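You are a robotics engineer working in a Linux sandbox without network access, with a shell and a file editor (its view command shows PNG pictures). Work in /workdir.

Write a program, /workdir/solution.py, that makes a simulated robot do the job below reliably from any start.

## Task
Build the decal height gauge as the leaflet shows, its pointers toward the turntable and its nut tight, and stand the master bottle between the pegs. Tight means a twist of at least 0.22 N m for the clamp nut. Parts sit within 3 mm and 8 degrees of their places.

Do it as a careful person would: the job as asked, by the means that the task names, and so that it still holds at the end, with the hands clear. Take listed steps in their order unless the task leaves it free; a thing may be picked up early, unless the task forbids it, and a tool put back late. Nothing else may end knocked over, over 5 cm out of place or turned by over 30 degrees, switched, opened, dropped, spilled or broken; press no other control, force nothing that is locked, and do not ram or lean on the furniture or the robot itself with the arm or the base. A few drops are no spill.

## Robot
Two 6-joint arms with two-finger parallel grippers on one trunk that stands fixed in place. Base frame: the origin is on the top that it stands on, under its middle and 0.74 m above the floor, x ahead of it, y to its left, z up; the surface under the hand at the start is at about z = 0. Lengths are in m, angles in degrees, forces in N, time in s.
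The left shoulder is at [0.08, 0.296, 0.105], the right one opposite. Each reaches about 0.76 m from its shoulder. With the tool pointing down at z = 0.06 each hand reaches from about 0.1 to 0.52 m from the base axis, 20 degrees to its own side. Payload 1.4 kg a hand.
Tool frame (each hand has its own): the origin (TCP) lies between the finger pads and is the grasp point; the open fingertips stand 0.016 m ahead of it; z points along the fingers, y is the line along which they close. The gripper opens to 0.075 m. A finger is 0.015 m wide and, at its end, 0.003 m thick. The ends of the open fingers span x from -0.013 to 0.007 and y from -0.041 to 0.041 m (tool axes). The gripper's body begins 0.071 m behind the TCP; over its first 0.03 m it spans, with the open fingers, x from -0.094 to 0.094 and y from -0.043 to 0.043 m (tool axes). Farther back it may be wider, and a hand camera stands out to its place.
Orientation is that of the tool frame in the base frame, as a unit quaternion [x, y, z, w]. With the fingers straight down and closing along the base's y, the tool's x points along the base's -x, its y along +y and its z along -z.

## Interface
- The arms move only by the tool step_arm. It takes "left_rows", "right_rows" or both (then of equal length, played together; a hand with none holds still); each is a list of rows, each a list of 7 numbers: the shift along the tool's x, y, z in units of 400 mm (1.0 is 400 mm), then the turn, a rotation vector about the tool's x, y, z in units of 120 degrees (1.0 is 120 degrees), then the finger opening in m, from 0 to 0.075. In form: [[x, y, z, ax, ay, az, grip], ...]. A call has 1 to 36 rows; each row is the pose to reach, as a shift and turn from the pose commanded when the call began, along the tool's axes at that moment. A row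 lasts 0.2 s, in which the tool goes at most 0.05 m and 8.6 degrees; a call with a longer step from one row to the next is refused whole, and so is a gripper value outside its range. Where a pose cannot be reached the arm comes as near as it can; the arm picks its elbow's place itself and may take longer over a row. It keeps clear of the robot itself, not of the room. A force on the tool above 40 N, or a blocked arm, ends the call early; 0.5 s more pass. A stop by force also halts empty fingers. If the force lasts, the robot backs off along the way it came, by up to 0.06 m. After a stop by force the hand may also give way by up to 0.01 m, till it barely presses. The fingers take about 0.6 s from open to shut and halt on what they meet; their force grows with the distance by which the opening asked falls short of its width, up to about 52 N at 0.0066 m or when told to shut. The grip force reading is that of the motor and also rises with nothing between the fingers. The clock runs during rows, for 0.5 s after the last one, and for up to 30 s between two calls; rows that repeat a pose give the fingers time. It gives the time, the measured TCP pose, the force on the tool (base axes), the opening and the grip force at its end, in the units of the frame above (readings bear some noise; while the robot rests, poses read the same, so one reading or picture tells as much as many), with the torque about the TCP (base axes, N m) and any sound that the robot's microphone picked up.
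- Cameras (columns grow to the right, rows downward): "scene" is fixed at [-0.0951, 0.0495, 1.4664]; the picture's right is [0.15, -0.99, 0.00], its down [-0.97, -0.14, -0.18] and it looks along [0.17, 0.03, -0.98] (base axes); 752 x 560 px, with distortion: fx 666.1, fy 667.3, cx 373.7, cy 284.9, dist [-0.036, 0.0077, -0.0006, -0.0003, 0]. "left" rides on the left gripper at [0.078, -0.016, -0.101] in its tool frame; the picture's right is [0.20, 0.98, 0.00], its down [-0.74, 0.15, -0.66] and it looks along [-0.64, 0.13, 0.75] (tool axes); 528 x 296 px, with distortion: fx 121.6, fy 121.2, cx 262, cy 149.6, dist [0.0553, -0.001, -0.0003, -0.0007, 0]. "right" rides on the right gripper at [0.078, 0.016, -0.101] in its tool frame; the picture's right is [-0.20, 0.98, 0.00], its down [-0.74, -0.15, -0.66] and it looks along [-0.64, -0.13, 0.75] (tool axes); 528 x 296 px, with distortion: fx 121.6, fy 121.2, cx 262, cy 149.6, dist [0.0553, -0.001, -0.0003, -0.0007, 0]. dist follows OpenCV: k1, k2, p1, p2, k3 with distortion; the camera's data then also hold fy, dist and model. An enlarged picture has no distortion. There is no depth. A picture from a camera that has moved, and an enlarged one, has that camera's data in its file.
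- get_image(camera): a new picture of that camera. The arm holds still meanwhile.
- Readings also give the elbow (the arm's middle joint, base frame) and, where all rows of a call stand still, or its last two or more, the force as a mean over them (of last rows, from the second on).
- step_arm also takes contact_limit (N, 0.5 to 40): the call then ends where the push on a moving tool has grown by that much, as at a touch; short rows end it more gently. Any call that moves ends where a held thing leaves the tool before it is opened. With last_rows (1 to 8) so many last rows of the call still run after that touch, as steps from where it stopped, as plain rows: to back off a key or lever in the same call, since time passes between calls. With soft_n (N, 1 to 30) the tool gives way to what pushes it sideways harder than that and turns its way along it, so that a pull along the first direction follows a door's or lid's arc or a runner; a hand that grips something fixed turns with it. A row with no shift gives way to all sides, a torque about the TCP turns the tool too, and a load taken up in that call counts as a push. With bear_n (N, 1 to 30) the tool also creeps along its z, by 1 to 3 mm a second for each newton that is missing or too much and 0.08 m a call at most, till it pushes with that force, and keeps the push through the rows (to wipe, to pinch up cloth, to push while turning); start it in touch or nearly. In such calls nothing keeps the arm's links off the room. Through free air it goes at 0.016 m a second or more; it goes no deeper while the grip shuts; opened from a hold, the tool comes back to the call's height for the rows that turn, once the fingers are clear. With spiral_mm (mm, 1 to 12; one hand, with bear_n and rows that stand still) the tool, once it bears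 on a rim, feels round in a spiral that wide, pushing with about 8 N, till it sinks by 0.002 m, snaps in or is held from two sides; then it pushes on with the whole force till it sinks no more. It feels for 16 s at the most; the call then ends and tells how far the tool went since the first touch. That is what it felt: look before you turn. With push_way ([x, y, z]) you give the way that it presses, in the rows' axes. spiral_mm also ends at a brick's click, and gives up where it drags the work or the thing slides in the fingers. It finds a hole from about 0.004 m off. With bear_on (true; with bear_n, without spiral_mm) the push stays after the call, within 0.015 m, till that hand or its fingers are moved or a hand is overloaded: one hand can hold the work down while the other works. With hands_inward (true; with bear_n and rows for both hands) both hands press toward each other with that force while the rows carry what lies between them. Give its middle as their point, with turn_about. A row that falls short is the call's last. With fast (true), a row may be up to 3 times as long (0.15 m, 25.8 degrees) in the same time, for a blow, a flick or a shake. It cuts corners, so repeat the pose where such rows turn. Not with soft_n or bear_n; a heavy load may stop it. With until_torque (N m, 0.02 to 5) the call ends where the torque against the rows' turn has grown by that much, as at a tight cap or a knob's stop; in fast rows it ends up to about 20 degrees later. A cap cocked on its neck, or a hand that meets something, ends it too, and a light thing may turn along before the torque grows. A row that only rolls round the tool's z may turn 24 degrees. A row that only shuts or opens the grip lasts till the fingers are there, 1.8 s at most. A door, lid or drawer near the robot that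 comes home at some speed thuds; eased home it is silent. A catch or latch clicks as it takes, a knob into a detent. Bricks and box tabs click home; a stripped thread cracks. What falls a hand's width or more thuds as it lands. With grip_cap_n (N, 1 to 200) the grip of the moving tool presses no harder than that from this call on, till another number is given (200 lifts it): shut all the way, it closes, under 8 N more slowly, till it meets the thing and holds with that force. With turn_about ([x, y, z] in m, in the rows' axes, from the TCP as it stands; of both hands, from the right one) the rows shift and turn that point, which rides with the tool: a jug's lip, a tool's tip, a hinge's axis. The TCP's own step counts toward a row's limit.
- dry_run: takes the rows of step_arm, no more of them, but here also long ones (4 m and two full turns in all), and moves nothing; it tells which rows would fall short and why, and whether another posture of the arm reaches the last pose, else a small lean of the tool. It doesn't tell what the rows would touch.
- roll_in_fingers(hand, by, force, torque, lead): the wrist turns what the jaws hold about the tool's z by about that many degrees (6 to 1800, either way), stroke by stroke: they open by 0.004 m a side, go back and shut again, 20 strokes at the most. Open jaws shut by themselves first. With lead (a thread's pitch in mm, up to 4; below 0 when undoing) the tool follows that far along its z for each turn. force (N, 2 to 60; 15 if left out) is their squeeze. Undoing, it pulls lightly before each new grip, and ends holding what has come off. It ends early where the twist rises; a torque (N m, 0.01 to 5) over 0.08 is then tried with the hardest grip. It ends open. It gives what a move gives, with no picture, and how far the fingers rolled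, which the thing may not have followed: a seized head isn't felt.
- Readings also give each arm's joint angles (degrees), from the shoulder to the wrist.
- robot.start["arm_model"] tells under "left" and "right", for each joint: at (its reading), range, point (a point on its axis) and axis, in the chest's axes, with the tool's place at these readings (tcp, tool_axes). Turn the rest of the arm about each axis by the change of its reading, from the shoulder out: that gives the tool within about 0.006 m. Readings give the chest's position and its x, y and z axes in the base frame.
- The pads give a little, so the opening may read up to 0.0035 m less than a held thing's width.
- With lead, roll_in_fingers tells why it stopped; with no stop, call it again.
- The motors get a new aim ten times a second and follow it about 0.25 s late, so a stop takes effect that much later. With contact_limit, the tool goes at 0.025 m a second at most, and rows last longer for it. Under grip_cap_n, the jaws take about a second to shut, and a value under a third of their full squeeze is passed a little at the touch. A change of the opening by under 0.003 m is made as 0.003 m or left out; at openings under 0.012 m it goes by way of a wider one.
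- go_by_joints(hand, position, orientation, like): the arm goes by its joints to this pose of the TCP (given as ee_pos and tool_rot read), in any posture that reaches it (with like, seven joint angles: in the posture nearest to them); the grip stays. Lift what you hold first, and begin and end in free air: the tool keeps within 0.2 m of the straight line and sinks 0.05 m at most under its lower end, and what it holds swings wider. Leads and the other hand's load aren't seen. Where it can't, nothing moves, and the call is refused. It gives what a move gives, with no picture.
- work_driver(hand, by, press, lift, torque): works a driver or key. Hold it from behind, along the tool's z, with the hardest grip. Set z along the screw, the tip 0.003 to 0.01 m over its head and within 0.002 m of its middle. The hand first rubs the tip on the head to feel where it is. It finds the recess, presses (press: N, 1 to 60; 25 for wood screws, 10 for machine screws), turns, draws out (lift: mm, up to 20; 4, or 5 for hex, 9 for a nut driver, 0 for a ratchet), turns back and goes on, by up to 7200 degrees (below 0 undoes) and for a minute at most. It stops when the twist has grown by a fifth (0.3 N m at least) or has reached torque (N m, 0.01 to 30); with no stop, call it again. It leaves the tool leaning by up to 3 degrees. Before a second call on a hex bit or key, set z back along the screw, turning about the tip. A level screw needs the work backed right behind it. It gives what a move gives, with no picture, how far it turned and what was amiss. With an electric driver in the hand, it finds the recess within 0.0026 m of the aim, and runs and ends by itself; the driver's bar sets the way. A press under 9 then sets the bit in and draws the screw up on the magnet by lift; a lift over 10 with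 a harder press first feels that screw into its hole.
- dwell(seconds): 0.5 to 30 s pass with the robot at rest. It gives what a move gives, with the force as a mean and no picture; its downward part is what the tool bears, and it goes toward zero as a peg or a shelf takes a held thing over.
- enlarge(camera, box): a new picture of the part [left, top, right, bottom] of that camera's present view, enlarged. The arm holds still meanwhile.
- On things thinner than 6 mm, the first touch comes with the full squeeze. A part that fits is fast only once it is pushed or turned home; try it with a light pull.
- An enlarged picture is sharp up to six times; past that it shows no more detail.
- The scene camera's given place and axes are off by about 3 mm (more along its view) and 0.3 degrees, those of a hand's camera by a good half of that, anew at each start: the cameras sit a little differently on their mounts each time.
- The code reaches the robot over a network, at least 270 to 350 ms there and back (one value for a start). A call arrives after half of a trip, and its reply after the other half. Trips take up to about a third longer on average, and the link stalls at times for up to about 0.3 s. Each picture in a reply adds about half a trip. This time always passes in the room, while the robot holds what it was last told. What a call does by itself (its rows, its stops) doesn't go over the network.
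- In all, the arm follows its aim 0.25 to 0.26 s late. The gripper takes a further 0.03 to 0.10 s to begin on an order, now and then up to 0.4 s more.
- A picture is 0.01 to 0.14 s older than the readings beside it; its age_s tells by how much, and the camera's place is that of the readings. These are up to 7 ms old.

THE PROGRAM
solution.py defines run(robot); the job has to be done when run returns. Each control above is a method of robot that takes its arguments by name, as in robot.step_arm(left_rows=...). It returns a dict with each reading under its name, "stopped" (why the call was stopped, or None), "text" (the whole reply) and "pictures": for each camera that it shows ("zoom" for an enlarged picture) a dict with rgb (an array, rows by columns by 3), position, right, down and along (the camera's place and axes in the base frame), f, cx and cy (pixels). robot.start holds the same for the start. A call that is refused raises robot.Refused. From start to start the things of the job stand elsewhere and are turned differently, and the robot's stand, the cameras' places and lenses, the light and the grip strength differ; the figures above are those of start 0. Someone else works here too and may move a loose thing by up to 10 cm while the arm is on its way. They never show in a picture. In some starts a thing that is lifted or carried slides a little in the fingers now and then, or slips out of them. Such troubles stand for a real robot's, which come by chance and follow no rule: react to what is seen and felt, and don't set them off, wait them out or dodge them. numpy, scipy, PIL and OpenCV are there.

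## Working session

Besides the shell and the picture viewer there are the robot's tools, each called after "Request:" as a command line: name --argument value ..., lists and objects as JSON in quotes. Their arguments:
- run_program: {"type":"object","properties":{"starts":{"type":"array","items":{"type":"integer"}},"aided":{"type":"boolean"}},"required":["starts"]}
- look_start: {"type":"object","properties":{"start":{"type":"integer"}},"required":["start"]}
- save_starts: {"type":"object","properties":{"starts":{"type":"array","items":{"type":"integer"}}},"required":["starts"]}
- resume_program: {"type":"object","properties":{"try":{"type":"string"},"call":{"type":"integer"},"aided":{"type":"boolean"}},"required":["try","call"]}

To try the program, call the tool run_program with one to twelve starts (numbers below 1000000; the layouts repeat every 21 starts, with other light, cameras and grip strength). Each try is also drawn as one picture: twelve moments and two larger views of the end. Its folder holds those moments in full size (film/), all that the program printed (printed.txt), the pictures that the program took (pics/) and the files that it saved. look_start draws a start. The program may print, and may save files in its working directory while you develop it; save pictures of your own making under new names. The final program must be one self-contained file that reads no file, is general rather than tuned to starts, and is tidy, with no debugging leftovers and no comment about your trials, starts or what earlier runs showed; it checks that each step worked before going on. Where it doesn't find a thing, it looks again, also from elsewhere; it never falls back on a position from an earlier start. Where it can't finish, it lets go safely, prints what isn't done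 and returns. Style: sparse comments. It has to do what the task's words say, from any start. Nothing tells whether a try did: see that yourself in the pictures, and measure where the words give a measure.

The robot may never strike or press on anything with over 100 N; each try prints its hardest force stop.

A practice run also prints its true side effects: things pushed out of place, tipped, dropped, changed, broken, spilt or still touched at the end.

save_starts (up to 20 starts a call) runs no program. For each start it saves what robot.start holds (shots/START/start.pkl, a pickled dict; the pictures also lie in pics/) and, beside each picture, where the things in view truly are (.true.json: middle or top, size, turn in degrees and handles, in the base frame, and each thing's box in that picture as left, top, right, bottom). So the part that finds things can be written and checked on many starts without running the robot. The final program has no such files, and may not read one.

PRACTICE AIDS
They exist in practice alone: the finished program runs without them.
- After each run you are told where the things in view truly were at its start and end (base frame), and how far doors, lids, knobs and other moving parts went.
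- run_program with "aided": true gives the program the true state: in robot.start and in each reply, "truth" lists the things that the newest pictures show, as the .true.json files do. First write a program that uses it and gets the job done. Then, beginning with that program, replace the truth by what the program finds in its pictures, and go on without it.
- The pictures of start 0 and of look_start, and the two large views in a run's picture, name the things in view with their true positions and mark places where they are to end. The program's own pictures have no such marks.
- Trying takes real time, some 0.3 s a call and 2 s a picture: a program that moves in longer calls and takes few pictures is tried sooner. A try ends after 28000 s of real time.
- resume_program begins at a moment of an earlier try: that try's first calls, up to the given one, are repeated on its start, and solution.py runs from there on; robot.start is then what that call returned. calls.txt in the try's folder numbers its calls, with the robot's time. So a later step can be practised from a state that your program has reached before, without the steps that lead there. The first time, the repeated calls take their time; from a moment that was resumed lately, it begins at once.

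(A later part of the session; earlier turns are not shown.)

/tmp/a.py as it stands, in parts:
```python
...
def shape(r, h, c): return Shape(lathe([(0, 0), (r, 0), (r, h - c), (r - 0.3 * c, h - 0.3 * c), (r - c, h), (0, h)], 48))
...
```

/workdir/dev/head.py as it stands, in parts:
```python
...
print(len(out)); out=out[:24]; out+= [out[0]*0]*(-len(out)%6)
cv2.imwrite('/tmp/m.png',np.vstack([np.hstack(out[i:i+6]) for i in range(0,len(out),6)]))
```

```bash
cd /workdir; cat src/h_plan.py
```

```text
from g_room import *
# ---
# Choosing how to take a part. A stance gives the tool in the part's frame, how far short of its station it must let
# go, how far it rises from there, and the slant at which it comes to a part that the closing jaws will turn.

Stance = namedtuple('Stance', 'cost tool short rise slant opening angles', defaults=[None] * 5)
Move = namedtuple('Move', 'cost arm grip pick place station')
Pull = namedtuple('Pull', 'cost arm tool way angles')
NO_MOVE = Move(math.inf, *[None] * 5)
TILTS = np.array([-132, -126, -110, -90, -70, -57, -43, -32, -24, -12, 0, 10, 20, 28, 35, 42, 45, 47, 51, 54, 57, 61, 66, 78, 90, 102, 114, 122]) * DEG
SPARE = 0.005  # Between an open finger and its part.
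FINGER_END = (FINGER_RINGS[:, :2].reshape(-1, 3) + [0.6, 0, 1]) * MM - PAD
FINGERTIP = np.array([0, 0, 0.0158])


def cheapest(moves):
    return min(moves, key=lambda move: move.cost, default=NO_MOVE)


def stands(T):
    return T[2, 2] > 0.9


def copies(kind, T, tool):
    """The turns about its axis that leave a part alike; of a lying round one, those that keep the jaws level."""
    if kind.folds or abs(T[2, 2]) > 0.9:
        return spin(np.arange(kind.folds or 24) * 2 * math.pi / (kind.folds or 24))
    return spin(math.atan2(T[2, 1], T[2, 0]) - math.atan2(tool[1, 1], tool[0, 1]) + np.array([1, -1]) * math.pi / 2)


def grasps(kind, T):
    """Poses of the tool in the frame of a part that rests as at T, but for the part's symmetry; by grip and tilt."""
    found, up = {}, T[2, :3]
    for hold in kind.grips:
        for tilt in TILTS:
            height = max(hold.z, kind.floor + 2 * MM - (FINGER_END @ aimed(0, tilt)[2, :3]).min())
            if height > kind.height + 4.5 * MM:
                if stands(T):
                    continue
                height = hold.z
            tool = spin(hold.heading) @ shift(hold.ahead, 0, height) @ aimed(0, tilt) @ shift(*-PAD)
            if not stands(T):
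                tools = [tool for tool in copies(kind, T, tool) @ tool if abs((T @ tool)[2, 1]) < 0.1]
                if not tools:
                    continue
                tool = min(tools, key=lambda tool: (T @ tool)[2, 2])
                sunk = T[2, 3] + (kind.shape.a @ up).min() + 2 * MM - apply(T @ tool, FINGER_END + PAD)[:, 2].min()
                tool = shift(*up * max(sunk, 0)) @ tool
            found[hold, tilt] = tool
    return found


def slants(kind, rest, T, width):
    """Turns of the tool: about its fingers for a slim round part that stands, else about the upright."""
    if kind.folds or not stands(rest):
        return [T[2, :3] * angle * DEG for angle in (-28, -14, 14, 28)]
    return [EZ * angle * DEG for angle in (-33, -20, 20, 33) if width * abs(angle) < 0.55 and T[2, 0] < -0.7]


def stances(room, kind, stations, tools, slanted=False, uneven=0.1):
    """For each station, and each grasp that works there, the best way to hold the tool."""
    arm, rows, best = room.arm, [], [{} for _ in stations]
    for n, station in enumerate(stations):
        rest = station.at(0)
        top, middle = apply(rest, kind.shape.a)[:, 2].max(), apply(rest, kind.shape.middle)
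        for (hold, tilt), base in tools.items():
            for tool in copies(kind, rest, base) @ base:
                T, short = rest @ tool, 0.0
                if abs(T[2, 1]) > uneven or T[2, 2] > 0.1:
                    continue
                if station.threaded and T[2, 2] < -0.45:
                    palm = apply(tool, (0, 0, -0.059))
                    headroom = palm[2] + (palm[:2] @ tool[:2, 2] + 0.004 * abs(T[2, 0])) / T[2, 2] - 0.008
                    short = max(0.0, station.depth - headroom)
                rise = max(station.depth + 0.02, top + 0.012 - T[2, 3] - ((FINGER_END + PAD) @ T[2, :3]).min())
                lever = norm((T[:3, :3] @ PAD + T[:3, 3] - middle)[:2])
                cost = short / 0.03 + 1.2 * (T[2, 0] + 0.15) ** 2 + 1.5 * hold.awkward + 400 * lever ** 2
                cost += 0.4 * kind.weight * (1 - T[2, 2] ** 2)
                for turn in [0 * EZ] + (slants(kind, rest, T, hold.width) if slanted else []):
                    slant = shift(*PAD) @ pose(rot(turn)) @ shift(*-PAD) if turn.any() else np.eye(4)
                    opening = hold.width + 2 * SPARE + 0.022 * norm(turn)
                    rows.append((n, (hold, tilt), T @ slant, Stance(cost + 7 * norm(turn), tool, short, rise, slant, opening)))
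    if not rows:
        return best
    heights = np.array([np.linspace(row[3].short, row[3].rise, 3) for row in rows])
    angles = arm.solve(shift(z=heights) @ np.array([row[2] for row in rows])[:, None])
    ok = np.flatnonzero((arm.leeway(angles).min(1) > 2.5 * DEG) & (np.abs(angles[:, :, 4]) < 70 * DEG).all(1))
    for part in np.array_split(ok, len(ok) // 100 + 1) if len(ok) else ():
        postures = angles[part].reshape(-1, 6)
        gaps = room.gaps(postures, np.repeat([rows[i][3].opening for i in part], 3)).reshape(-1, 3).min(1)
        costs = room.unease(postures).reshape(-1, 3).max(1) + 0.7 * np.maximum(0, 2 - gaps / MM)
        for i, cost in zip(part[gaps > 0.6 * MM], costs[gaps > 0.6 * MM]):
            n, key, T, stance = rows[i]
            stance = stance._replace(cost=stance.cost + cost, angles=angles[i, 0])
            best[n][key] = cheapest([stance, best[n].get(key, stance)])
    return best


def best_move(arm, picks, places, station):
    return cheapest(Move(picks[key].cost + places[key].cost, arm, key[0], picks[key], places[key], station) for key in places)


def free_stations(sight, room, thing, rest, aside=False):
    """Free places on the bench for a part, in several turns: where both arms reach, or out of their ways."""
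    kind, dice = thing.kind, np.random.default_rng(2)
    points = ground((0.25, 0), (0.4, 0.8), 0.03, 0.03).reshape(-1, 3)
    points = points[sight.on_bench(points, 0.06)]
    roots = np.array([arm.origin[:3, 3] for arm in sight.arms])
    reach = norm((points[:, None] - roots)[..., :2])
    rank = reach.max(1) + dice.uniform(0, 0.15, len(points))
    if aside:
        goals = [other.middle for other in sight.known() if other is sight.plate or other.name in ORDER and other is not thing]
        ways = np.vstack([np.linspace(root, goal, 15) for root in roots for goal in goals if norm(goal - root) < 0.76])
        rank = -np.minimum(norm((points[:, None] - ways)[..., :2]).min(1), 0.2) + dice.uniform(0, 0.03, len(points))
    handy = (reach.min(1) > 0.2) & (reach.min(1) < 0.55) & (norm(points[:, :2]) > 0.14)
    points = points[handy][np.argsort(rank[handy])]
    stations, centred = [], shift(*-apply(rest, kind.shape.middle) * [1, 1, 0]) @ rest
    folds = kind.folds if stands(rest) else 1
    yaws = np.arange(0, 360 / folds, 30) * DEG if folds else [0.0]
    for yaw in yaws:
        T = shift(points[:, 0], points[:, 1]) @ spin(yaw) @ centred
        outline = apply(T, kind.shape.skin[::8]) * [1, 1, 0] + [0, 0, 0.006]
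        free = (room.to_things(outline, 0.0, 1.0) > 0.02) & sight.on_bench(outline, 0.03).all(1)
        stations += [Station(U) for U in T[free][:max(5, 24 // len(yaws))]]
    return stations


class Planner:
    """Plans for one part, as if certain others were out of the way."""

    def __init__(self, sight, thing, source, without=()):
        self.sight, self.thing, self.source = sight, thing, source
        self.tools = grasps(thing.kind, source.at(0))
        self.rooms = [Room(sight, arm, alone=True, without=without) for arm in sight.arms]
        self.rooms_after = [Room(sight, arm, alone=True, without=(thing, *without)) for arm in sight.arms]

    def picks(self, slanted):
        found = [stances(room, self.thing.kind, [self.source], self.tools, slanted)[0] for room in self.rooms]
        return [{key: stance for key, stance in picks.items() if not stance.short} for picks in found]

    def moves(self, picks, stations, tools):
        """For each station the best move that starts with one of each arm's picks."""
        places = [stances(room, self.thing.kind, stations, {key: tools[key] for key in pick})
                  for room, pick in zip(self.rooms_after, picks)]
        return [cheapest(best_move(arm, pick, place[n], station) for arm, pick, place in zip(self.sight.arms, picks, places))
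                for n, station in enumerate(stations)]

    def move_toward(self, target, slanted):
        """A move to the target, or to a free place from which the part can get there."""
        kind, picks = self.thing.kind, self.picks(slanted)
        best = self.moves(picks, [target], self.tools)[0]
        for rest in kind.rests[:1 if stands(self.source.at(0)) else 2]:
            if best.cost > 8 and any(picks):
                stations, tools = free_stations(self.sight, self.rooms_after[0], self.thing, rest), grasps(kind, rest)
                ends = [stances(room, kind, [target], tools)[0] for room in self.rooms_after]
                for first, second in zip(self.moves(picks, stations, self.tools), self.moves(ends, stations, tools)):
                    best = cheapest([best, first._replace(cost=first.cost + second.cost + 2)])
        return best

    def move_aside(self):
        stations = free_stations(self.sight, self.rooms_after[0], self.thing, np.eye(4), True)
        moves = self.moves(self.picks(False), stations, self.tools)
        return cheapest(move._replace(cost=move.cost + 0.1 * n) for n, move in enumerate(moves))

    def cramp(self, room, outlines):
        """How hard a part with each of these outlines is to get at: far out, or close to things or to the robot."""
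        reach = np.min([norm((outlines.mean(1) - arm.origin[:3, 3])[:, :2]) for arm in self.sight.arms], 0)
        free = np.minimum(room.to_things(outlines, 0.0, 1.0), clearance(outlines, np.eye(4), FEET).min(1) - 0.04)
        return 40 * np.maximum(reach - 0.42, 0) + 70 * np.maximum(0.03 - free, 0)

    def pulls(self, room):
        """Ways to shift a part with the shut fingertips: in its hole if it is flat, else from behind it."""
        arm, kind, rest = room.arm, self.thing.kind, self.source.at(0)
        outline, out = apply(rest, kind.shape.skin[::4]) + [0, 0, 0.004], rest[:2, 3] - arm.origin[:2, 3]
        bearing, flat = math.atan2(out[1], out[0]), stands(rest) and kind.height < 1.3 * kind.grips[0].width
        tilt, heading, roll = np.reshape(np.meshgrid((10, 25, 35, 42, 48, 53, 57), (0, -15, 15, -30, 30, -70, 70), (-90, 0, 90)), (3, -1))
        tools = aimed(bearing + heading * DEG, tilt * DEG) @ spin(roll * DEG) @ shift(*-FINGERTIP)
        fingers = apply(tools, np.vstack([FINGER_POINTS, FINGER_POINTS * [1, -1, 1]]))
        ways = np.vstack([turns(2, bearing + np.arange(16) * math.pi / 8)[..., 0] * length for length in (0.1, 0.065, 0.03)])
        gains, found = self.cramp(room, outline[None]) - self.cramp(room, outline + ways[:, None]), []
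        need = min(room.to_things(outline[None], 0.0, 1.0)[0] - MM, 2 * MM)
        for gain, way in zip(np.sort(gains)[::-1], ways[np.argsort(gains)[::-1]]):
            steps = np.vstack([0.025 * EZ, np.linspace(0 * way, way, 5), way + 0.025 * EZ])
            swept = outline + steps[2:6, None]
            if len(found) > 5 or room.to_things(swept, 0.0, 1.0).min() < need or not self.sight.on_bench(swept, 0.01).all():
                continue
            spots, ahead = apply(rest, (0, 0, kind.height - 4 * MM)), way / norm(way)
            if not flat:
                spots = np.append(apply(rest, kind.shape.middle)[:2], apply(rest, kind.shape.a)[:, 2].min() + 7 * MM)
                front = np.where(fingers[..., 2] + spots[2] < outline[:, 2].max(), fingers @ ahead, 0).max(1)
                spots = spots - np.outer(front + ((spots - outline) @ ahead).max() + 4 * MM, ahead)
            T = pose(p=spots) @ tools
            angles = arm.solve(pose(p=steps) @ T[:, None])
            fit = np.flatnonzero(arm.leeway(angles).min(1) > 2.5 * DEG)
            if len(fit):
                fit = fit[room.gaps(angles[fit].reshape(-1, 6), 0.0, None, True).reshape(-1, 7).min(1) > 1.5 * MM]
            if len(fit):
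                costs = room.unease(angles[fit].reshape(-1, 6)).reshape(-1, 7).max(1) + tilt[fit] / 20
                k, cost = fit[costs.argmin()], costs.min() + 12 - gain + 15 * (gain < 1) + 4 * (not flat)
                found.append(Pull(cost, arm, shift(*-rest[:3, 3]) @ T[k], way, angles[k, 1]))
        return found

    def plan(self, target):
        """The next step that brings the part nearer to its target."""
        best = self.move_toward(target, False)
        if best.cost > 10 and not self.source.depth:
            best = cheapest([best, self.move_toward(target, True)])
        if best.cost > 14 and not self.source.depth:
            best = cheapest([best, *(pull for room in self.rooms_after for pull in self.pulls(room))])
        return best
```

```bash
cd /workdir/runs/053_start3019; python - <<'EOF'
import cv2, numpy as np
names=['pics/649_zoom.png','pics/652_zoom.png','pics/656_zoom.png','film/09_1492s.png','pics/665_zoom.png','pics/681_zoom.png','pics/686_zoom.png','pics/690_zoom.png','film/11_2128s.png']
ims=[]
for n in names:
    im=cv2.imread(n); h,w=im.shape[:2]; s=min(600/w,400/h); im=cv2.resize(im,None,fx=s,fy=s)
    c=np.zeros((400,600,3),np.uint8); c[:im.shape[0],:im.shape[1]]=im; cv2.putText(c,n,(5,20),0,0.6,(0,255,255),1); ims.append(c)
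cv2.imwrite('/tmp/m.png',np.vstack([np.hstack(ims[i:i+3]) for i in (0,3,6)]))
EOF
cat /workdir/src/f_arm.py
```

```text
from e_sight import *
# ---
OPEN = 0.075
PAD = np.array([-0.002, 0, 0.008])  # Where the pads hold a part, in the tool's frame.
# The robot keeps clear of itself by rough shapes: balls under a forearm and about a hand, and boxes for a hand.
KEEL = np.array([(80, 0, 20, 55), (160, 0, 40, 52)]) * MM
FIST = np.array([(-40, 0, -60, 75), (0, 0, -20, 55)]) * MM
MITTEN = np.array([box(-8, -1, -43, 43, -100, 4), box(-85, 1, -56, 56, -74, -55), box(63, 90, -27, -10, -113, -107)]) * MM
MOUNTS = np.array([(77, side * 300 + y, 44, 31) for side in (1, -1) for y in range(-87, 88, 29)]) * MM
FEET = np.array([box(-10, 95, y - 88, y + 88, 0, 57) for y in (300, -300)] + [drum(54, 0, 46), drum(44, 0, 104)]) * ([MM] * 6 + [1])


def between(A, B, shares):
    turn = rotvec(B[:3, :3] @ A[:3, :3].T)
    return np.array([pose(rot(turn * s) @ A[:3, :3], A[:3, 3] + (B[:3, 3] - A[:3, 3]) * s) for s in shares])


def effort(path):
    """For each step of a joint path, the share of a row that it takes."""
    T = links(path)[:, 5]
    turn = np.arccos(np.clip(((T[1:, :3, :3] * T[:-1, :3, :3]).sum((1, 2)) - 1) / 2, -1, 1))
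    return np.max([norm(np.diff(T[:, :3, 3], axis=0)) / 0.04, turn / (7 * DEG),
                   np.abs(np.diff(path, axis=0)).max(1) / (8 * DEG)], 0)


def paced(path, pace=1.0):
    """Rows along a joint path that start and stop gently."""
    done = np.concatenate([[0], np.cumsum(effort(path) + 1e-9)]) / pace
    count = math.ceil(done[-1] + 1.8)
    speed = np.minimum(np.minimum(np.arange(1, count + 1), np.arange(count, 0, -1)) / 2.8, 1)
    return np.stack([np.interp(np.cumsum(speed) / speed.sum() * done[-1], done, joint) for joint in path.T], 1)


class Arm(ArmModel):
    """Moves an arm. Its joints stick, so fine moves shake their aims by about as much as they lag."""
    SHAKE = np.array([1, 1, -1, 1, -1, 1])
    STIFFNESS = np.array([80, 80, 65, 10, 10, 10])

    def __init__(self, belief, hand, robot):
        super().__init__(belief, hand, robot.start)
        self.robot, self.other, self.reply = robot, None, robot.start
        self.aim, self.droop, self.sure = self.q.copy(), np.array([0, 0.2, 0.2, 0, 0, 0]) * DEG, False
        self.grip, self.load, self.span = OPEN, None, 0.0
        self.parked, self.exit, self.shunned = False, None, []

    @property
    def angles(self):
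        return self.q + self.offsets(self.q, self.lean)

    def slack(self, q):
        """How far the joints lag behind their aims; they stick the harder the more they carry."""
        return ([0.3, 0.35, 0.3, 0.7, 0.7, 0.75] + np.abs(self.loads(q)) * [0, 0.12, 0.13, 0.15, 0.15, 0]) * DEG

    def give(self, q):
        """How far the joints yield to each newton that the fingers carry."""
        frames = links(q)
        return -jacobian(frames, apply(frames[5], PAD))[2] / self.STIFFNESS

    @property
    def resting(self):
        """The readings at which the present aim would leave the arm if nothing held it back."""
        return self.aim + self.droop + self.payload * self.give(self.q)

    @property
    def goal(self):
        return self.resting + self.offsets(self.resting, 0)

    @property
    def aimed_pose(self):
        return self.root.pose @ links(self.goal)[5]

    @property
    def holds(self):
        """Whether the jaws stand at the width that they should have met."""
        leeway = max(2.5 * MM, self.span / 8)
        return -min(leeway + 2 * MM, self.span / 2) < self.gap - self.span < leeway

    def hull(self, frames):
        """Balls that the other arm keeps clear of, from the mount to the hand: centres and radii."""
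        big = self.radii > 0.015
        centres = np.concatenate([self.balls(frames)[..., big, :], apply(frames[..., 2, :, :], KEEL[:, :3]),
                                  apply(frames[..., 5, :, :], FIST[:, :3])], -2)
        return centres, np.concatenate([self.radii[big], KEEL[:, 3], FIST[:, 3]])

    def solve(self, T):
        return solve_joints(inv(self.root.pose) @ T)

    def leeway(self, angles):
        """How far the nearest joint is from its end; below zero where out of reach."""
        q = angles - self.belief.x[self.zeros]
        return np.nan_to_num(np.minimum(q - self.low, self.high - q).min(-1), nan=-1)

    def aims_for(self, path):
        return path - self.droop - [self.offsets(q, 0) + self.payload * self.give(q) for q in path - self.belief.x[self.zeros]]

    def hear(self, reply):
        for arm in self, self.other:
            arm.take_reading(reply)
            arm.reply, arm.lean = reply, np.clip((arm.resting - arm.q) / arm.slack(arm.q), -1, 1)

    def play(self, aims, grip=None, **options):
        """Runs through joint aims, a row each; False if the robot cut that short."""
        if norm(np.clip(self.aim, self.low, self.high) - self.aim) > DEG:
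            self.take_aim()
        aims, self.parked = np.clip(aims, self.low, self.high), False
        self.grip = self.grip if grip is None else float(np.clip(grip, 0, OPEN))
        steps = np.ceil(effort(np.vstack([self.aim, aims])) / 1.2 + 1e-6).astype(int)
        aims = np.vstack([np.linspace(b, a, n, endpoint=False)[::-1] for a, b, n in zip([self.aim, *aims], aims, steps)])
        for part in np.array_split(aims, math.ceil(len(aims) / 36)):
            rows = [[*(T[:3, 3] / 0.4).tolist(), *(rotvec(T[:3, :3]) / (120 * DEG)).tolist(), self.grip]
                    for T in inv(links(self.aim)[5]) @ links(part)[:, 5]]
            try:
                reply = self.robot.step_arm(**{self.hand + '_rows': rows}, **options)
            except self.robot.Refused as reason:
                raise Trouble(f'a move was refused: {reason}') from reason
            self.aim = part[-1]
            self.hear(reply)
            if self.reply['stopped'] or 'out of reach' in self.reply['text']:
                for arm in self, self.other:
                    arm.aim, arm.sure = arm.q.copy(), False
                return False
        return True

    def take_aim(self):
        """In free air: tells the robot the aim outright, as rows only add to the aim that it has."""
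        q, s = np.clip(self.aim, self.low + DEG, self.high - DEG), self.side
        T = self.origin @ links(q)[5]
        like = np.array([-s * q[0], q[1], 0, q[2] + 90 * DEG, q[3], s * q[4] + 90 * DEG, -s * q[5]]) / DEG
        try:
            reply = self.robot.go_by_joints(hand=self.hand, position=T[:3, 3].tolist(), like=like.tolist(),
                                            orientation=Rotation.from_matrix(T[:3, :3]).as_quat().tolist())
        except self.robot.Refused:
            return
        self.aim, self.sure = q, True
        self.hear(reply)

    def leading(self, path):
        """Aims for the steps of a path, each joint's as far ahead as that joint lags."""
        steps = np.diff(path, axis=0)
        ways = np.clip(steps / (norm(steps)[:, None] + 1e-9) / 0.06, -1, 1)
        return self.aims_for(path[1:]) + 0.8 * ways * [self.slack(q) for q in path[1:]]

    def follow(self, legs, grip=None, pace=1.0, **options):
        path = np.vstack([legs[0][0], *(paced(leg, pace) for leg in legs)])
        aims = self.leading(path)
        return self.play(np.vstack([aims, aims[-1], self.aims_for(path[-1:])]), grip, **options)

    def line(self, T, count):
        """Joint angles along the straight way of the tool from its aim to a pose."""
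        path = self.solve(between(self.aimed_pose, T, np.arange(count + 1) / count))
        if self.leeway(path[1:]).min() < -1.5 * DEG:
            raise Trouble(f'the {self.hand} hand cannot reach that far')
        return path

    def slide(self, path, calm=8, least=0.55):
        """Follows a path a row a step with shaking aims, then lets the shaking die away."""
        aims = self.aims_for(path)
        size = np.concatenate([np.full(len(aims), 1.2), np.linspace(1.5, least, calm)])
        signs = np.where(np.arange(len(size))[::-1] // 2 % 2, -1, 1)
        aims = np.vstack([aims, np.repeat(aims[-1:], calm + 1, 0)])
        return self.play(aims + np.append(size * signs, 0)[:, None] * self.slack(self.q) * self.SHAKE)

    def glide(self, T, speed=0.035, free=True, fine=False):
        """Takes the tool straight to a pose; in free air it learns how far the joints rest off their aims."""
        here = self.aimed_pose
        rows = max(norm(T[:3, 3] - here[:3, 3]) / (0.2 * speed), norm(rotvec(T[:3, :3] @ here[:3, :3].T)) / (4 * DEG))
        done = self.slide(self.line(T, math.ceil(rows + 0.01))[1:], *((30, 0.25) if fine else (14 if free else 10, 0.55)))
        if done and free:
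            if self.load:
                give, doubt = self.give(self.q), 0.05 + 0.3 * self.load.kind.weight
                more = give @ (self.q - self.resting) / (give @ give + (0.2 * DEG / doubt) ** 2)
                self.payload = max(self.payload + more, 0.5 * self.load.kind.weight - 0.2)
            if (np.abs(self.q - self.resting) < 1.3 * self.slack(self.q)).all():
                self.droop += 0.3 * (self.q - self.resting)
        return done

    def sweep(self, path, grip=None, **options):
        """Sets the grip, then follows a path a row a step."""
        return self.play(np.vstack([self.aim, self.leading(path)]), grip, **options)

    def set_grip(self, width, **options):
        return self.play([self.aim] * 2, width, **options)
```

View /tmp/m.png

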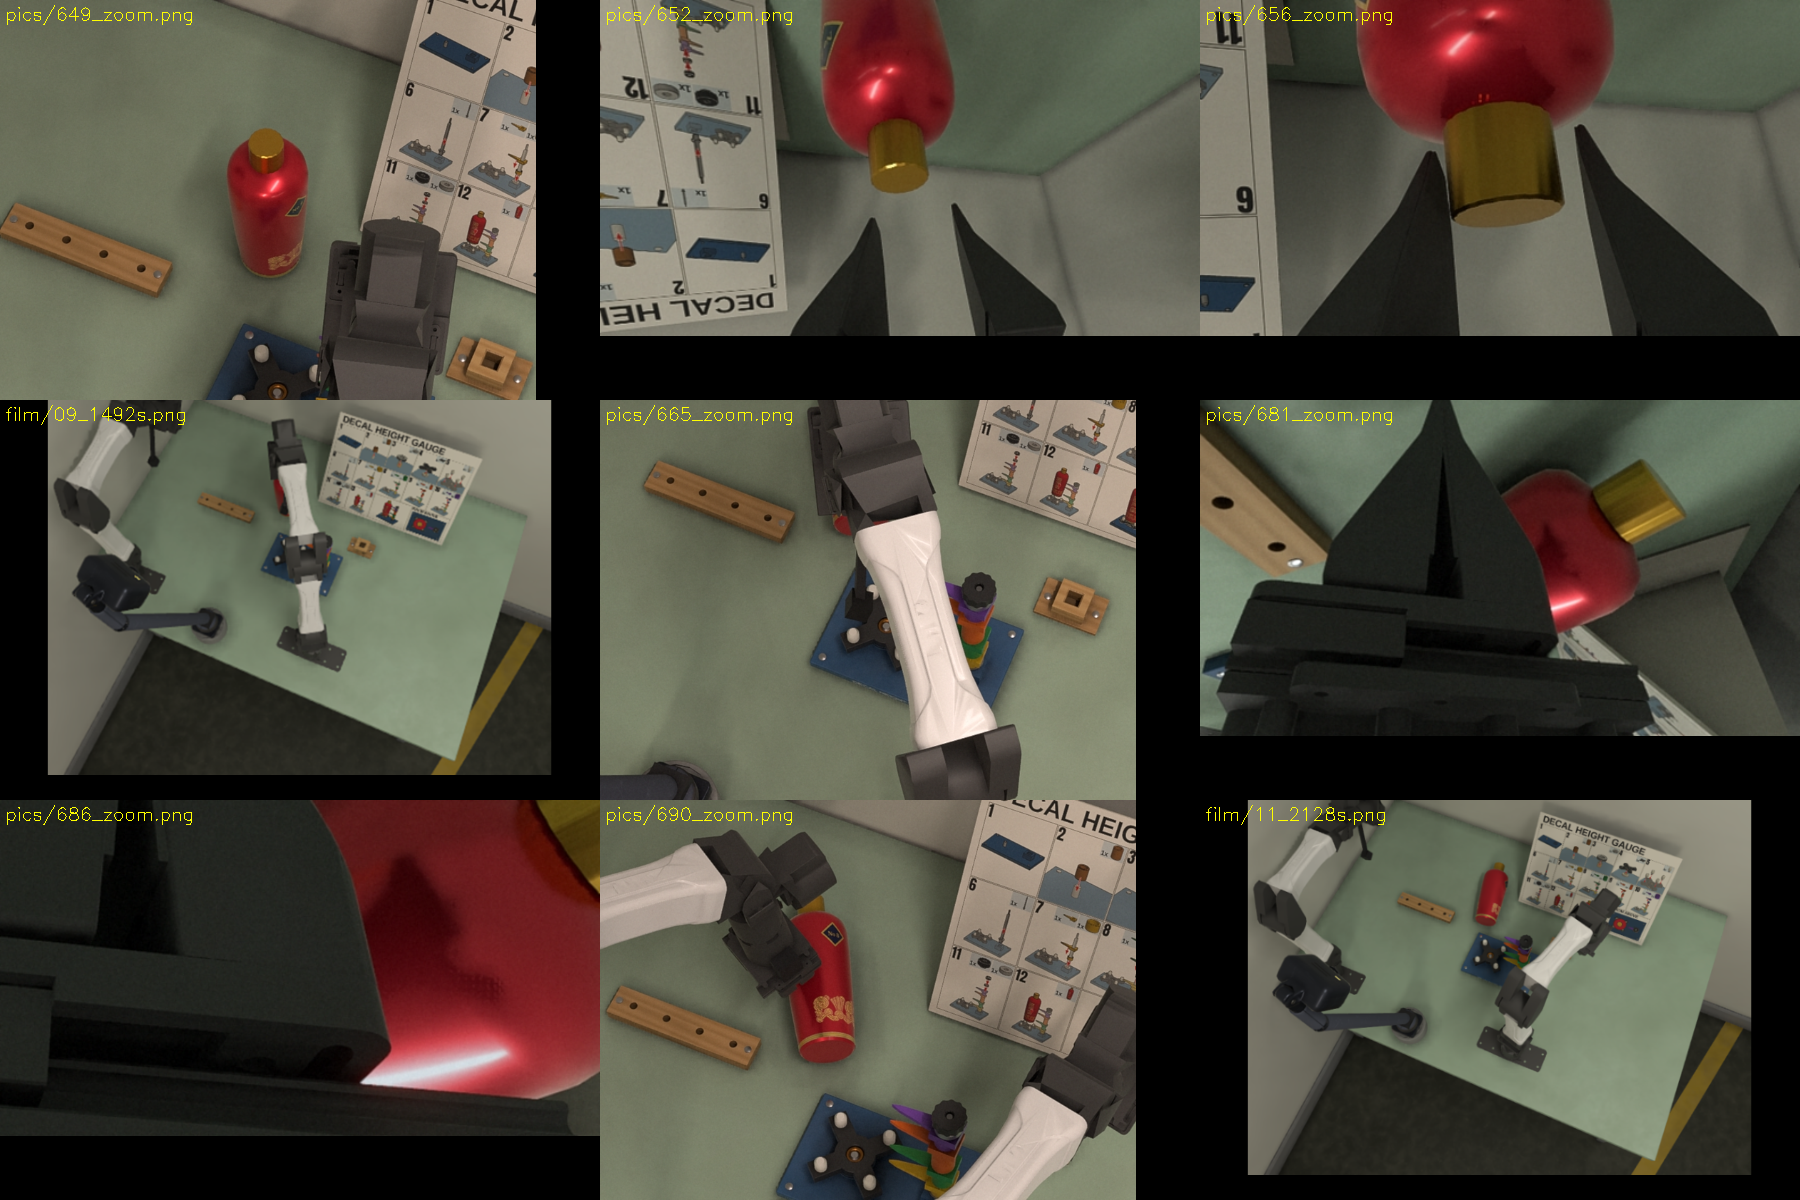

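```bash
cd /workdir; cat src/g_room.py; grep -n "def aimed" -A8 src/*.py; sed -n 197,260p src/i_job.py; grep -n "def settle" -A16 src/e_sight.py; ls runs | tail -40 | tr '\n' ' '; ls runs/052_start2055 | tr '\n' ' '; ls dev | tr '\n' ' '; nproc
```

```text
from f_arm import *
# ---
class Room:
    """All that one arm must keep clear of."""
    MARGIN = 0.018

    def __init__(self, sight, arm, ceiling=0.0, alone=False, without=()):
        self.arm, self.ceiling, self.dice = arm, ceiling, sight.dice
        self.things = [(thing, thing.pose, thing.middle) for thing in sight.known() if thing not in (arm.load, *without)]
        self.walls = inv(sight.plate.pose)
        self.other = np.column_stack(arm.other.hull(arm.other.frames))[:3 if alone else None]
        self.balls = np.vstack([POST[:-2], self.other])
        self.margins = np.where(arm.ball_links == 5, 3 * MM, 9 * MM)

    def to_things(self, points, radii, lowered=0.0):
        least = np.minimum(points[..., 2] - radii - self.ceiling + lowered, 0.06)
        seen = apply(self.walls, points)
        least = np.minimum(least, np.minimum(BENCH[1, 0] - seen[..., 0], seen[..., 1] - BENCH[0, 1]) - radii - 0.006)
        radii = np.broadcast_to(radii, least.shape)
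        flat, low, high = points.reshape(-1, 3), points.min((0, 1)) - 0.1, points.max((0, 1)) + 0.1
        for thing, T, middle in self.things:
            size = thing.kind.shape.radius
            if (middle > low - size).all() and (middle < high + size).all():
                near = (np.square(flat - middle).sum(1).reshape(least.shape) < np.square(radii + size + 0.03))
                gaps = clearance(points[near], T, thing.kind.solids) - radii[near] - thing.vague
                least[near] = np.minimum(least[near], gaps)
        return least.min(1)

    @staticmethod
    def to_balls(points, radii, centres, sizes):
        square = np.square(points).sum(-1)[..., None] + np.square(centres).sum(-1)[..., None, :]
        square -= 2 * points @ np.swapaxes(centres, -1, -2)
        return (np.sqrt(np.maximum(square, 0)) - sizes - radii[:, None]).min((1, 2))

    def apart(self, frames, balls):
        """The room between some balls and the arm above its mount."""
        centres, radii = self.arm.hull(frames)
        return self.to_balls(centres[:, 3:-2], radii[3:-2], balls[:, :3], balls[:, 3])

    def gaps(self, angles, gap, load=None, coarse=False):
        """For each posture the least room about the arm, its fingers at that gap and the points that they hold."""
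        arm, link = self.arm, self.arm.ball_links
        frames = arm.root.pose @ links(angles)
        balls, radii = arm.balls(frames), arm.radii + self.margins
        finger = FINGER_POINTS[::3 if coarse else 1] + np.broadcast_to(gap, len(angles))[:, None, None] * EY / 2
        held = [] if load is None else [np.broadcast_to(load, (len(angles), *load.shape))]
        tips = apply(frames[:, 5], np.hstack([finger, finger * [1, -1, 1], *held]))
        high = balls[:, link > 1], radii[link > 1]
        hand = np.hstack([balls[:, link > 3], tips[:, ::5]]), np.append(radii[link > 3], 0 * tips[0, ::5, 0] + 0.008)
        upper = balls[:, link == 1], radii[link == 1], self.ceiling
        return np.min([self.to_things(*high), self.to_things(*upper), self.to_things(tips, 0.0),
                       (clearance(balls[:, link == 5], np.eye(4), FEET[:2]) - arm.radii[link == 5]).min(1),
                       (clearance(hand[0], np.eye(4), FEET[2:]) - hand[1]).min(1) + 0.003,
                       self.to_balls(*high, POST[:-2, :3], POST[:-2, 3]), self.apart(frames, self.other),
                       self.to_balls(*hand, self.balls[:, :3], self.balls[:, 3]) + 0.003,
                       self.to_balls(*hand, balls[:, link < 2], arm.radii[link < 2]) + 0.008,
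                       self.to_balls(hand[0][:, 4:], hand[1][4:], balls[:, link == 2], arm.radii[link == 2]) + 0.02,
                       # At a straight elbow, or with the wrist over the shoulder, the robot may change its posture.
                       0.25 * (angles[:, 2] + 72 * DEG), norm(frames[:, 4, :2, 3] - frames[:, 0, :2, 3]) - 0.07], 0)

    def to_body(self, angles):
        """The room between hand and body as the robot itself reckons it; it refuses postures with none."""
        arm, body, own = self.arm, np.vstack([POST, MOUNTS, self.other]), self.arm.ball_links < 2
        frames, mitten = arm.origin @ links(angles - arm.belief.x[arm.zeros]), MITTEN * [1, arm.side, 1, 1, 1, 1, 1]
        return np.minimum((clearance(body[:, :3], frames[:, 5], mitten) - body[:, 3]).min(1),
                          (clearance(arm.balls(frames)[:, own], frames[:, 5], mitten) - arm.radii[own] - 0.003).min(1))

    def unease(self, angles):
        """The cost of postures: near their joints' ends, stretched, near the robot's body, or like ones that failed."""
        swing, elbow, yaw, roll = np.abs(angles[:, 0]), angles[:, 2], np.abs(angles[:, 4]), np.abs(angles[:, 5])
        room = self.to_body(angles) / MM
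        return (0.15 * np.maximum(0, 10 - self.arm.leeway(angles) / DEG) + np.maximum(0, 2.6 - room / 7) ** 2
                + 0.08 * np.maximum(0, 35 - room) + 0.5 * yaw + 0.25 * roll + 3 * np.minimum(elbow + 0.2, 0) ** 2
                + np.maximum(swing - 1.7, 0) + sum(2.5 * np.exp(-norm(angles - failed) / 0.4) for failed in self.arm.shunned))

    def path(self, start, end, gap):
        """Corners of a free way between two postures, or None."""
        arm, dice = self.arm, self.dice
        load = arm.load and apply(inv(arm.pose) @ arm.load.pose, arm.load.kind.shape.skin[::1 if arm.load.kind.height > 0.1 else 4])
        ends = np.array([start, end])
        tight, weights = self.gaps(ends, gap, load, True) - 0.002, np.array([0.35, 0.4, 0.35, 0.22, 0.17, 0.08])
        close, widening = self.to_body(ends) - 0.002, 0.12
        if tight[1] < -0.007 - self.ceiling:
            return None

        def far(a, b):
            return norm((a - b) * weights)

        def free_part(a, b):
            """The postures on the straight way from a to b, up to the first that is too tight."""
            way = np.linspace(a, b, int(far(a, b) / 0.012) + 2)
            for first in range(1, len(way), 12):
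                part = way[first:first + 12]
                more = widening * far(part[:, None], ends)
                blocked = self.gaps(part, gap, load, True) < np.minimum((tight + more).min(1), self.MARGIN)
                blocked |= self.to_body(part) < np.minimum((close + more).min(1), 0.025)
                if blocked.any():
                    return way[:first + blocked.argmax()]
            return way

        def free(a, b):
            return np.allclose(free_part(a, b)[-1], b)

        def grow(tree, aim):
            branch = tree[far(np.array([way[-1] for way in tree]), aim).argmin()]
            way = free_part(branch[-1], aim)
            if len(way) > 2 or np.allclose(way[-1], aim):
                tree += [branch + [posture] for posture in way[:0:-8][::-1]]
                return tree[-1]
            return None

        def raised(angles, by):
            T = shift(z=by) @ links(angles)[5]
            for lean in np.arange(0, 70, 5) * DEG:
                higher = solve_joints(pose(rot(-lean * turns(2, angles[0])[:, 1]) @ T[:3, :3], T[:3, 3]))
                if arm.leeway(higher) > 2 * DEG:
                    return higher
            return angles

        def shortened(way):
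            short = [way[0]]
            while len(way) > 1:
                way = way[next((k for k in range(len(way) - 1, 1, -1) if free(way[0], way[k])), 1):]
                short.append(way[0])
            return short

        if free(start, end):
            return [start, end]
        heights = links(ends)[:, 5, 2, 3] + arm.origin[2, 3]
        for level in (0.09, 0.13, 0.18, 0.25, 0.32, 0.4, 0.48):
            way = [start, *(raised(a, max(level - z, 0.02)) for a, z in zip(ends, heights)), end]
            if all(free(a, b) for a, b in zip(way, way[1:])):
                return shortened(way)
        trees = [[start]], [[end]]
        for (tree, angles), by in itertools.product(zip(trees, ends), (0.03, 0.07, 0.12, 0.2, 0.3)):
            grow(tree, raised(angles, by))
        for k in range(5000):
            own, other, widening = trees[k % 2], trees[1 - k % 2], 0.12 if k < 2500 else 0.04
            near = own[dice.integers(len(own))][-1] if k % 3 else start + (end - start) * dice.uniform()
            aim = near + dice.normal(0, dice.uniform(0.2, 1.0), 6) * [0.6, 0.3, 0.8, 1, 1, 1]
            aim = np.clip(aim, arm.low + 5 * DEG, arm.high - 5 * DEG)
            branch = grow(own, aim)
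            meeting = branch and grow(other, branch[-1])
            if meeting and np.allclose(meeting[-1], branch[-1]):
                return shortened((branch + meeting[-2::-1])[::-1 if k % 2 else 1])
        return None


class Station:
    """Where a part rests, on what, how far it must rise to come free, and whether it is threaded on the column."""

    def __init__(self, local, parent=None, depth=0.0, threaded=False):
        self.local, self.parent, self.depth, self.threaded = local, parent, depth, threaded

    def at(self, height):
        return (self.parent.pose if self.parent else np.eye(4)) @ shift(z=height) @ self.local

    def height_of(self, T):
        return float((self.at(1) - self.at(0))[:3, 3] @ (T - self.at(0))[:3, 3])
src/a_kin.py:144:def aimed(heading, tilt):
src/a_kin.py-145-    """The tool's turn with fingers down, closing across the heading, their tips leaning that way by the tilt."""
src/a_kin.py-146-    return spin(heading) @ spin(math.pi - tilt, 1)
--
src/f_arm.py:69:    def aimed_pose(self):
src/f_arm.py-70-        return self.root.pose @ links(self.goal)[5]
src/f_arm.py-71-
src/f_arm.py-72-    @property
src/f_arm.py-73-    def holds(self):
src/f_arm.py-74-        """Whether the jaws stand at the width that they should have met."""
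src/f_arm.py-75-        leeway = max(2.5 * MM, self.span / 8)
src/f_arm.py-76-        return -min(leeway + 2 * MM, self.span / 2) < self.gap - self.span < leeway
src/f_arm.py-77-
    def look_for(self, thing, near):
        """Searches about a place for a thing that is not where it was."""
        thing.known, thing.trace = False, np.array([*near[:2], 0.02])
        hands = [arm.camera for arm in self.arms]
        for camera, reach in [*zip(hands, (0.03, 0.03)), *zip((self.scene, *hands), (0.14, 0.14, 0.14))]:
            X = apply(inv(camera.pose), thing.trace)
            if camera is self.scene or norm(X) < min(0.17 + 2 * reach, 1.6 * X[2]):
                view = self.glance(camera, thing.trace, reach - 0.01 + thing.kind.shape.radius)
                self.track_all(view)
                if camera.bench is None:
                    self.learn_bench(view)
                if camera.bench is not None and self.find(view, thing, 0.6, near[:2], reach):
                    return

    def catch_up(self):
        """Finds the things again that the last pictures have missed; tells whether any had moved."""
        missed = [(thing, thing.middle) for thing in self.known() if thing.misses]
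        for thing, place in missed:
            self.look_for(thing, place)
        return any(not thing.known or norm(thing.middle - place) > 0.008 for thing, place in missed)
247:    def settle(self, thing, T, mm):
248-        """Takes a thing as resting loose at that pose, to within so many millimetres."""
249-        tilt = 0.15 if abs(T[2, 2]) > 0.99 else 1.0
250-        yaw = mm / 2 if thing.kind.folds or abs(T[2, 2]) < 0.9 else 0
251-        thing.attach(None, T, spread((mm, mm, 0.3 + tilt / 2), (tilt, tilt, yaw)), apply(T, thing.kind.shape.middle))
252-        thing.known, thing.placed, thing.misses, thing.witness = True, False, 0, None
253-        thing.play = spread((4, 4, 1), (0, 0, 6 * bool(yaw)))
254-
255-    def way_round(self, view, T):
256-        """The plate's outline fits both ways round. 1 if its spindle and socket bear a pose out, -1 if its half turn."""
257-        C, screens = np.diag(np.square(spread(1.5, 0.5))), self.screens(view, self.plate)
258-        fits = [self.measure(view, POSTS, T @ spin(turn), C, screens) for turn in (0, math.pi)]
259-        same, turned = ((found.score - 0.35) * found.share if found else 0.0 for found in fits)
260-        return np.sign(same - turned) * (abs(same - turned) > 0.2 and max(same, turned) > 0.02)
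261-
262-    def find(self, view, thing, lying, near=(0.2, 0), reach=0.85):
263-        """Searches a view for a thing and takes it in; tells how clearly it shows."""
049_start2046 049_start2047 049_start2048 049_start2049 049_start2051 049_start2052 049_start2053 049_start2055 050_start2055 051_start3000 051_start3001 051_start3002 051_start3003 051_start3004 051_start3005 051_start3007 051_start3008 051_start3009 051_start3010 051_start3011 052_start2057 052_start2060 052_start2062 052_start2063 052_start2067 052_start2068 052_start2069 052_start2070 052_start2072 053_start3012 053_start3013 053_start3014 053_start3015 053_start3016 053_start3017 053_start3018 053_start3019 053_start3021 053_start3022 053_start3023 aa.py an7.py arms.py bias.py blk.py body.py body2.py body3.py body4.py body5.py bot.py bot2.py bot3.py bs.py bundle.py cal.py ck.py colours.pkl colours.py colvis.py data.py dbg.py det.py drop.py dt.py e1.py e2.py e3.py e4.py e5.py e6.py e7.py e8.py fing.py flip.py flip2.py flip3.py flip4.py fp.py head.py hs.py kin.py l18.py lag.py lf.py lg.sh log.txt lyp.py meas.py mesh.py mont.py mv.py mvs.py near.py pan.py plan.py plan2.py probe.py probe2.py probe3.py probe4.py ref.py reg.py reg2.py reg3.py rep55.py rv.py shapes.py slide.py spill.py t.py t1.py t2.py t3.py top.py tr.py true.pkl ud.py ud2.py vis.py w.py w2.py w3.py why.py x0.py x1.py yaw.py 2ls: cannot access 'runs/052_start2055': No such file or directory
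```

```bash
cd /workdir; cat dev/bot3.py | head -40; cat build.py; grep -n "^def \|^class " src/a_kin.py | tr '\n' ';'; grep -n "def find" -A45 src/e_sight.py | head -120
```

```text
import re, json, cv2
from ck import *
def views(run):
    f=open(f'/workdir/runs/{run}/views.pkl','rb'); V=[]
    try:
        while 1: V.append(pickle.load(f))
    except EOFError: pass
    return V
data=[]
for run in sorted(os.path.basename(p) for p in glob.glob('/workdir/runs/052_*')):
    W=load(run+'/ck_*_end*'); V=views(run); pics=sorted((p for p in glob.glob(f'/workdir/runs/{run}/pics/*.png') if not os.path.basename(p).startswith('000')), key=lambda p:int(os.path.basename(p).split('_')[0]))
    for line in open(f'/workdir/runs/{run}/log.txt'):
        m=re.match(r'\s*(\d+).*BOTTLE.*TRUE \[\s*(\S+)\s+(\S+)\s*\]',line)
        if not m: continue
        n,off=int(m[1]),np.array([float(m[2]),float(m[3]),0])*MM
        for v in V:
            if n-9<=v['n']<=n and 'bottle' in v['poses']:
                p=pics[v['k']-1]
                if not os.path.exists(p): print('no',p); continue
                rgb=cv2.imread(p)[...,::-1].copy(); j=json.load(open(p[:-3]+'json'))
                assert abs(j['f']-v['f'])<0.5,(j['f'],v['f'])
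                T=shift(*(v['poses']['cross']@shift(z=0.014))[:3,3]+off)
                for a,(F,g) in zip(W.arms,v['arms']): pass
                eye=v['eye']; view=View(None,rgb,v['f'],v['centre'])
                sh=[(W.things[k].kind.shape,inv(eye)@P) for k,P in v['poses'].items() if k!='bottle']
                data.append(dict(run=run,n=v['n'],end=n,cam=v['cam'],view=view,T=inv(eye)@T,sh=sh,dist=norm(eye[:3,3]-apply(T,(0,0,.1))),own=norm(eye[:3,3]-apply(T,(0,0,.2)))<0.2,eye=eye))

OLD=np.array([(31.5, 0), (33.3, 3), (35.6, 40), (37.65,80), (39.7, 120), (40.6, 148), (39.3, 160), (35.3, 168),(31, 171.7), (26, 174.3), (16.6, 178.3), (16.6, 207.5)])
def make(p): return Shape(lathe([(0,0)]+[tuple(x) for x in p]+[(0,p[-1][1])],40))
prof=OLD.copy(); K=len(prof)
keys=sorted({(d['run'],d['end']) for d in data}); N=2*K+1+2*len(keys)
off=np.zeros((len(keys),2)); bias=0.0
def obs(d,shape,T,reach):
    o=Outline(d['view'],shape,T,Screens(d['sh'],np.zeros((0,3)),np.zeros(0)))
    if len(o.P)<10: return None
    uv,nm,F=o.project(T); t,c=d['view'].edge_offsets(uv,nm,reach)
    return o,uv,nm,F,t,c
for it in range(4):
    shape=make(prof); H=np.zeros((N,N)); g=np.zeros(N)
    for d in data:
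import glob,sys
parts=[]
for f in sorted(glob.glob('/workdir/src/[a-z]_*.py'))+sys.argv[1:]:
    s=open(f).read()
    if '# ---\n' in s: s=s.split('# ---\n',1)[1]
    parts.append(s.strip('\n'))
open('/workdir/solution.py','w').write('\n\n\n'.join(parts)+'\n')
15:class Trouble(Exception):;19:class Defeat(Exception):;25:def turns(axis, angle):;35:def pose(R=np.eye(3), p=(0, 0, 0)):;41:def shift(x=0.0, y=0.0, z=0.0):;45:def spin(angle, axis=2):;49:def inv(T):;54:def apply(T, P):;58:def rot(v):;62:def rotvec(R):;68:def from_quaternion(q):;73:def twist(x):;77:def screw(T):;85:def norm(v):;89:def wrap(a, period=2 * math.pi):;93:def yaw_of(T):;97:def spread(shift_mm, turn_deg):;110:def links(q):;119:def joint_lines(frames):;123:def jacobian(frames, point):;128:def solve_joints(T):;144:def aimed(heading, tilt):;262:    def find(self, view, thing, lying, near=(0.2, 0), reach=0.85):
263-        """Searches a view for a thing and takes it in; tells how clearly it shows."""
264-        best = self.search(view, thing, thing.kind.rests[:1], near, reach)
265-        if lying and best.score < 0.6 and thing.kind.rests[1:]:
266-            other = self.search(view, thing, thing.kind.rests[1:], near, reach)
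267-            best = other if other.score > max(best.score + 0.08, lying) else best
268-        way = best.score > 0.48 and (thing is not self.plate or self.way_round(view, best.pose @ twist(best.fit.motion)))
269-        if not way:
270-            return 0.0
271-        self.settle(thing, best.pose, 30)
272-        self.belief.update(*self.expect(view, thing.kind.shape, *thing.locate()), best.fit)
273-        if way < 0:
274-            thing.rest = thing.rest @ spin(math.pi)
275-        for other in self.known() if thing.name in FIXTURES else ():
276-            if other.name in ORDER and other.parent is None and clearance(other.middle, thing.pose, thing.kind.solids) < 0.01:
277-                other.known = False
278-        return best.score
279-
280-
281-def ground(near, reach, cell, height):
282-    return np.stack(np.meshgrid(*[c + np.arange(-r, r, cell) for c, r in zip(near, reach)], [height]), -1)[:, :, 0]
```

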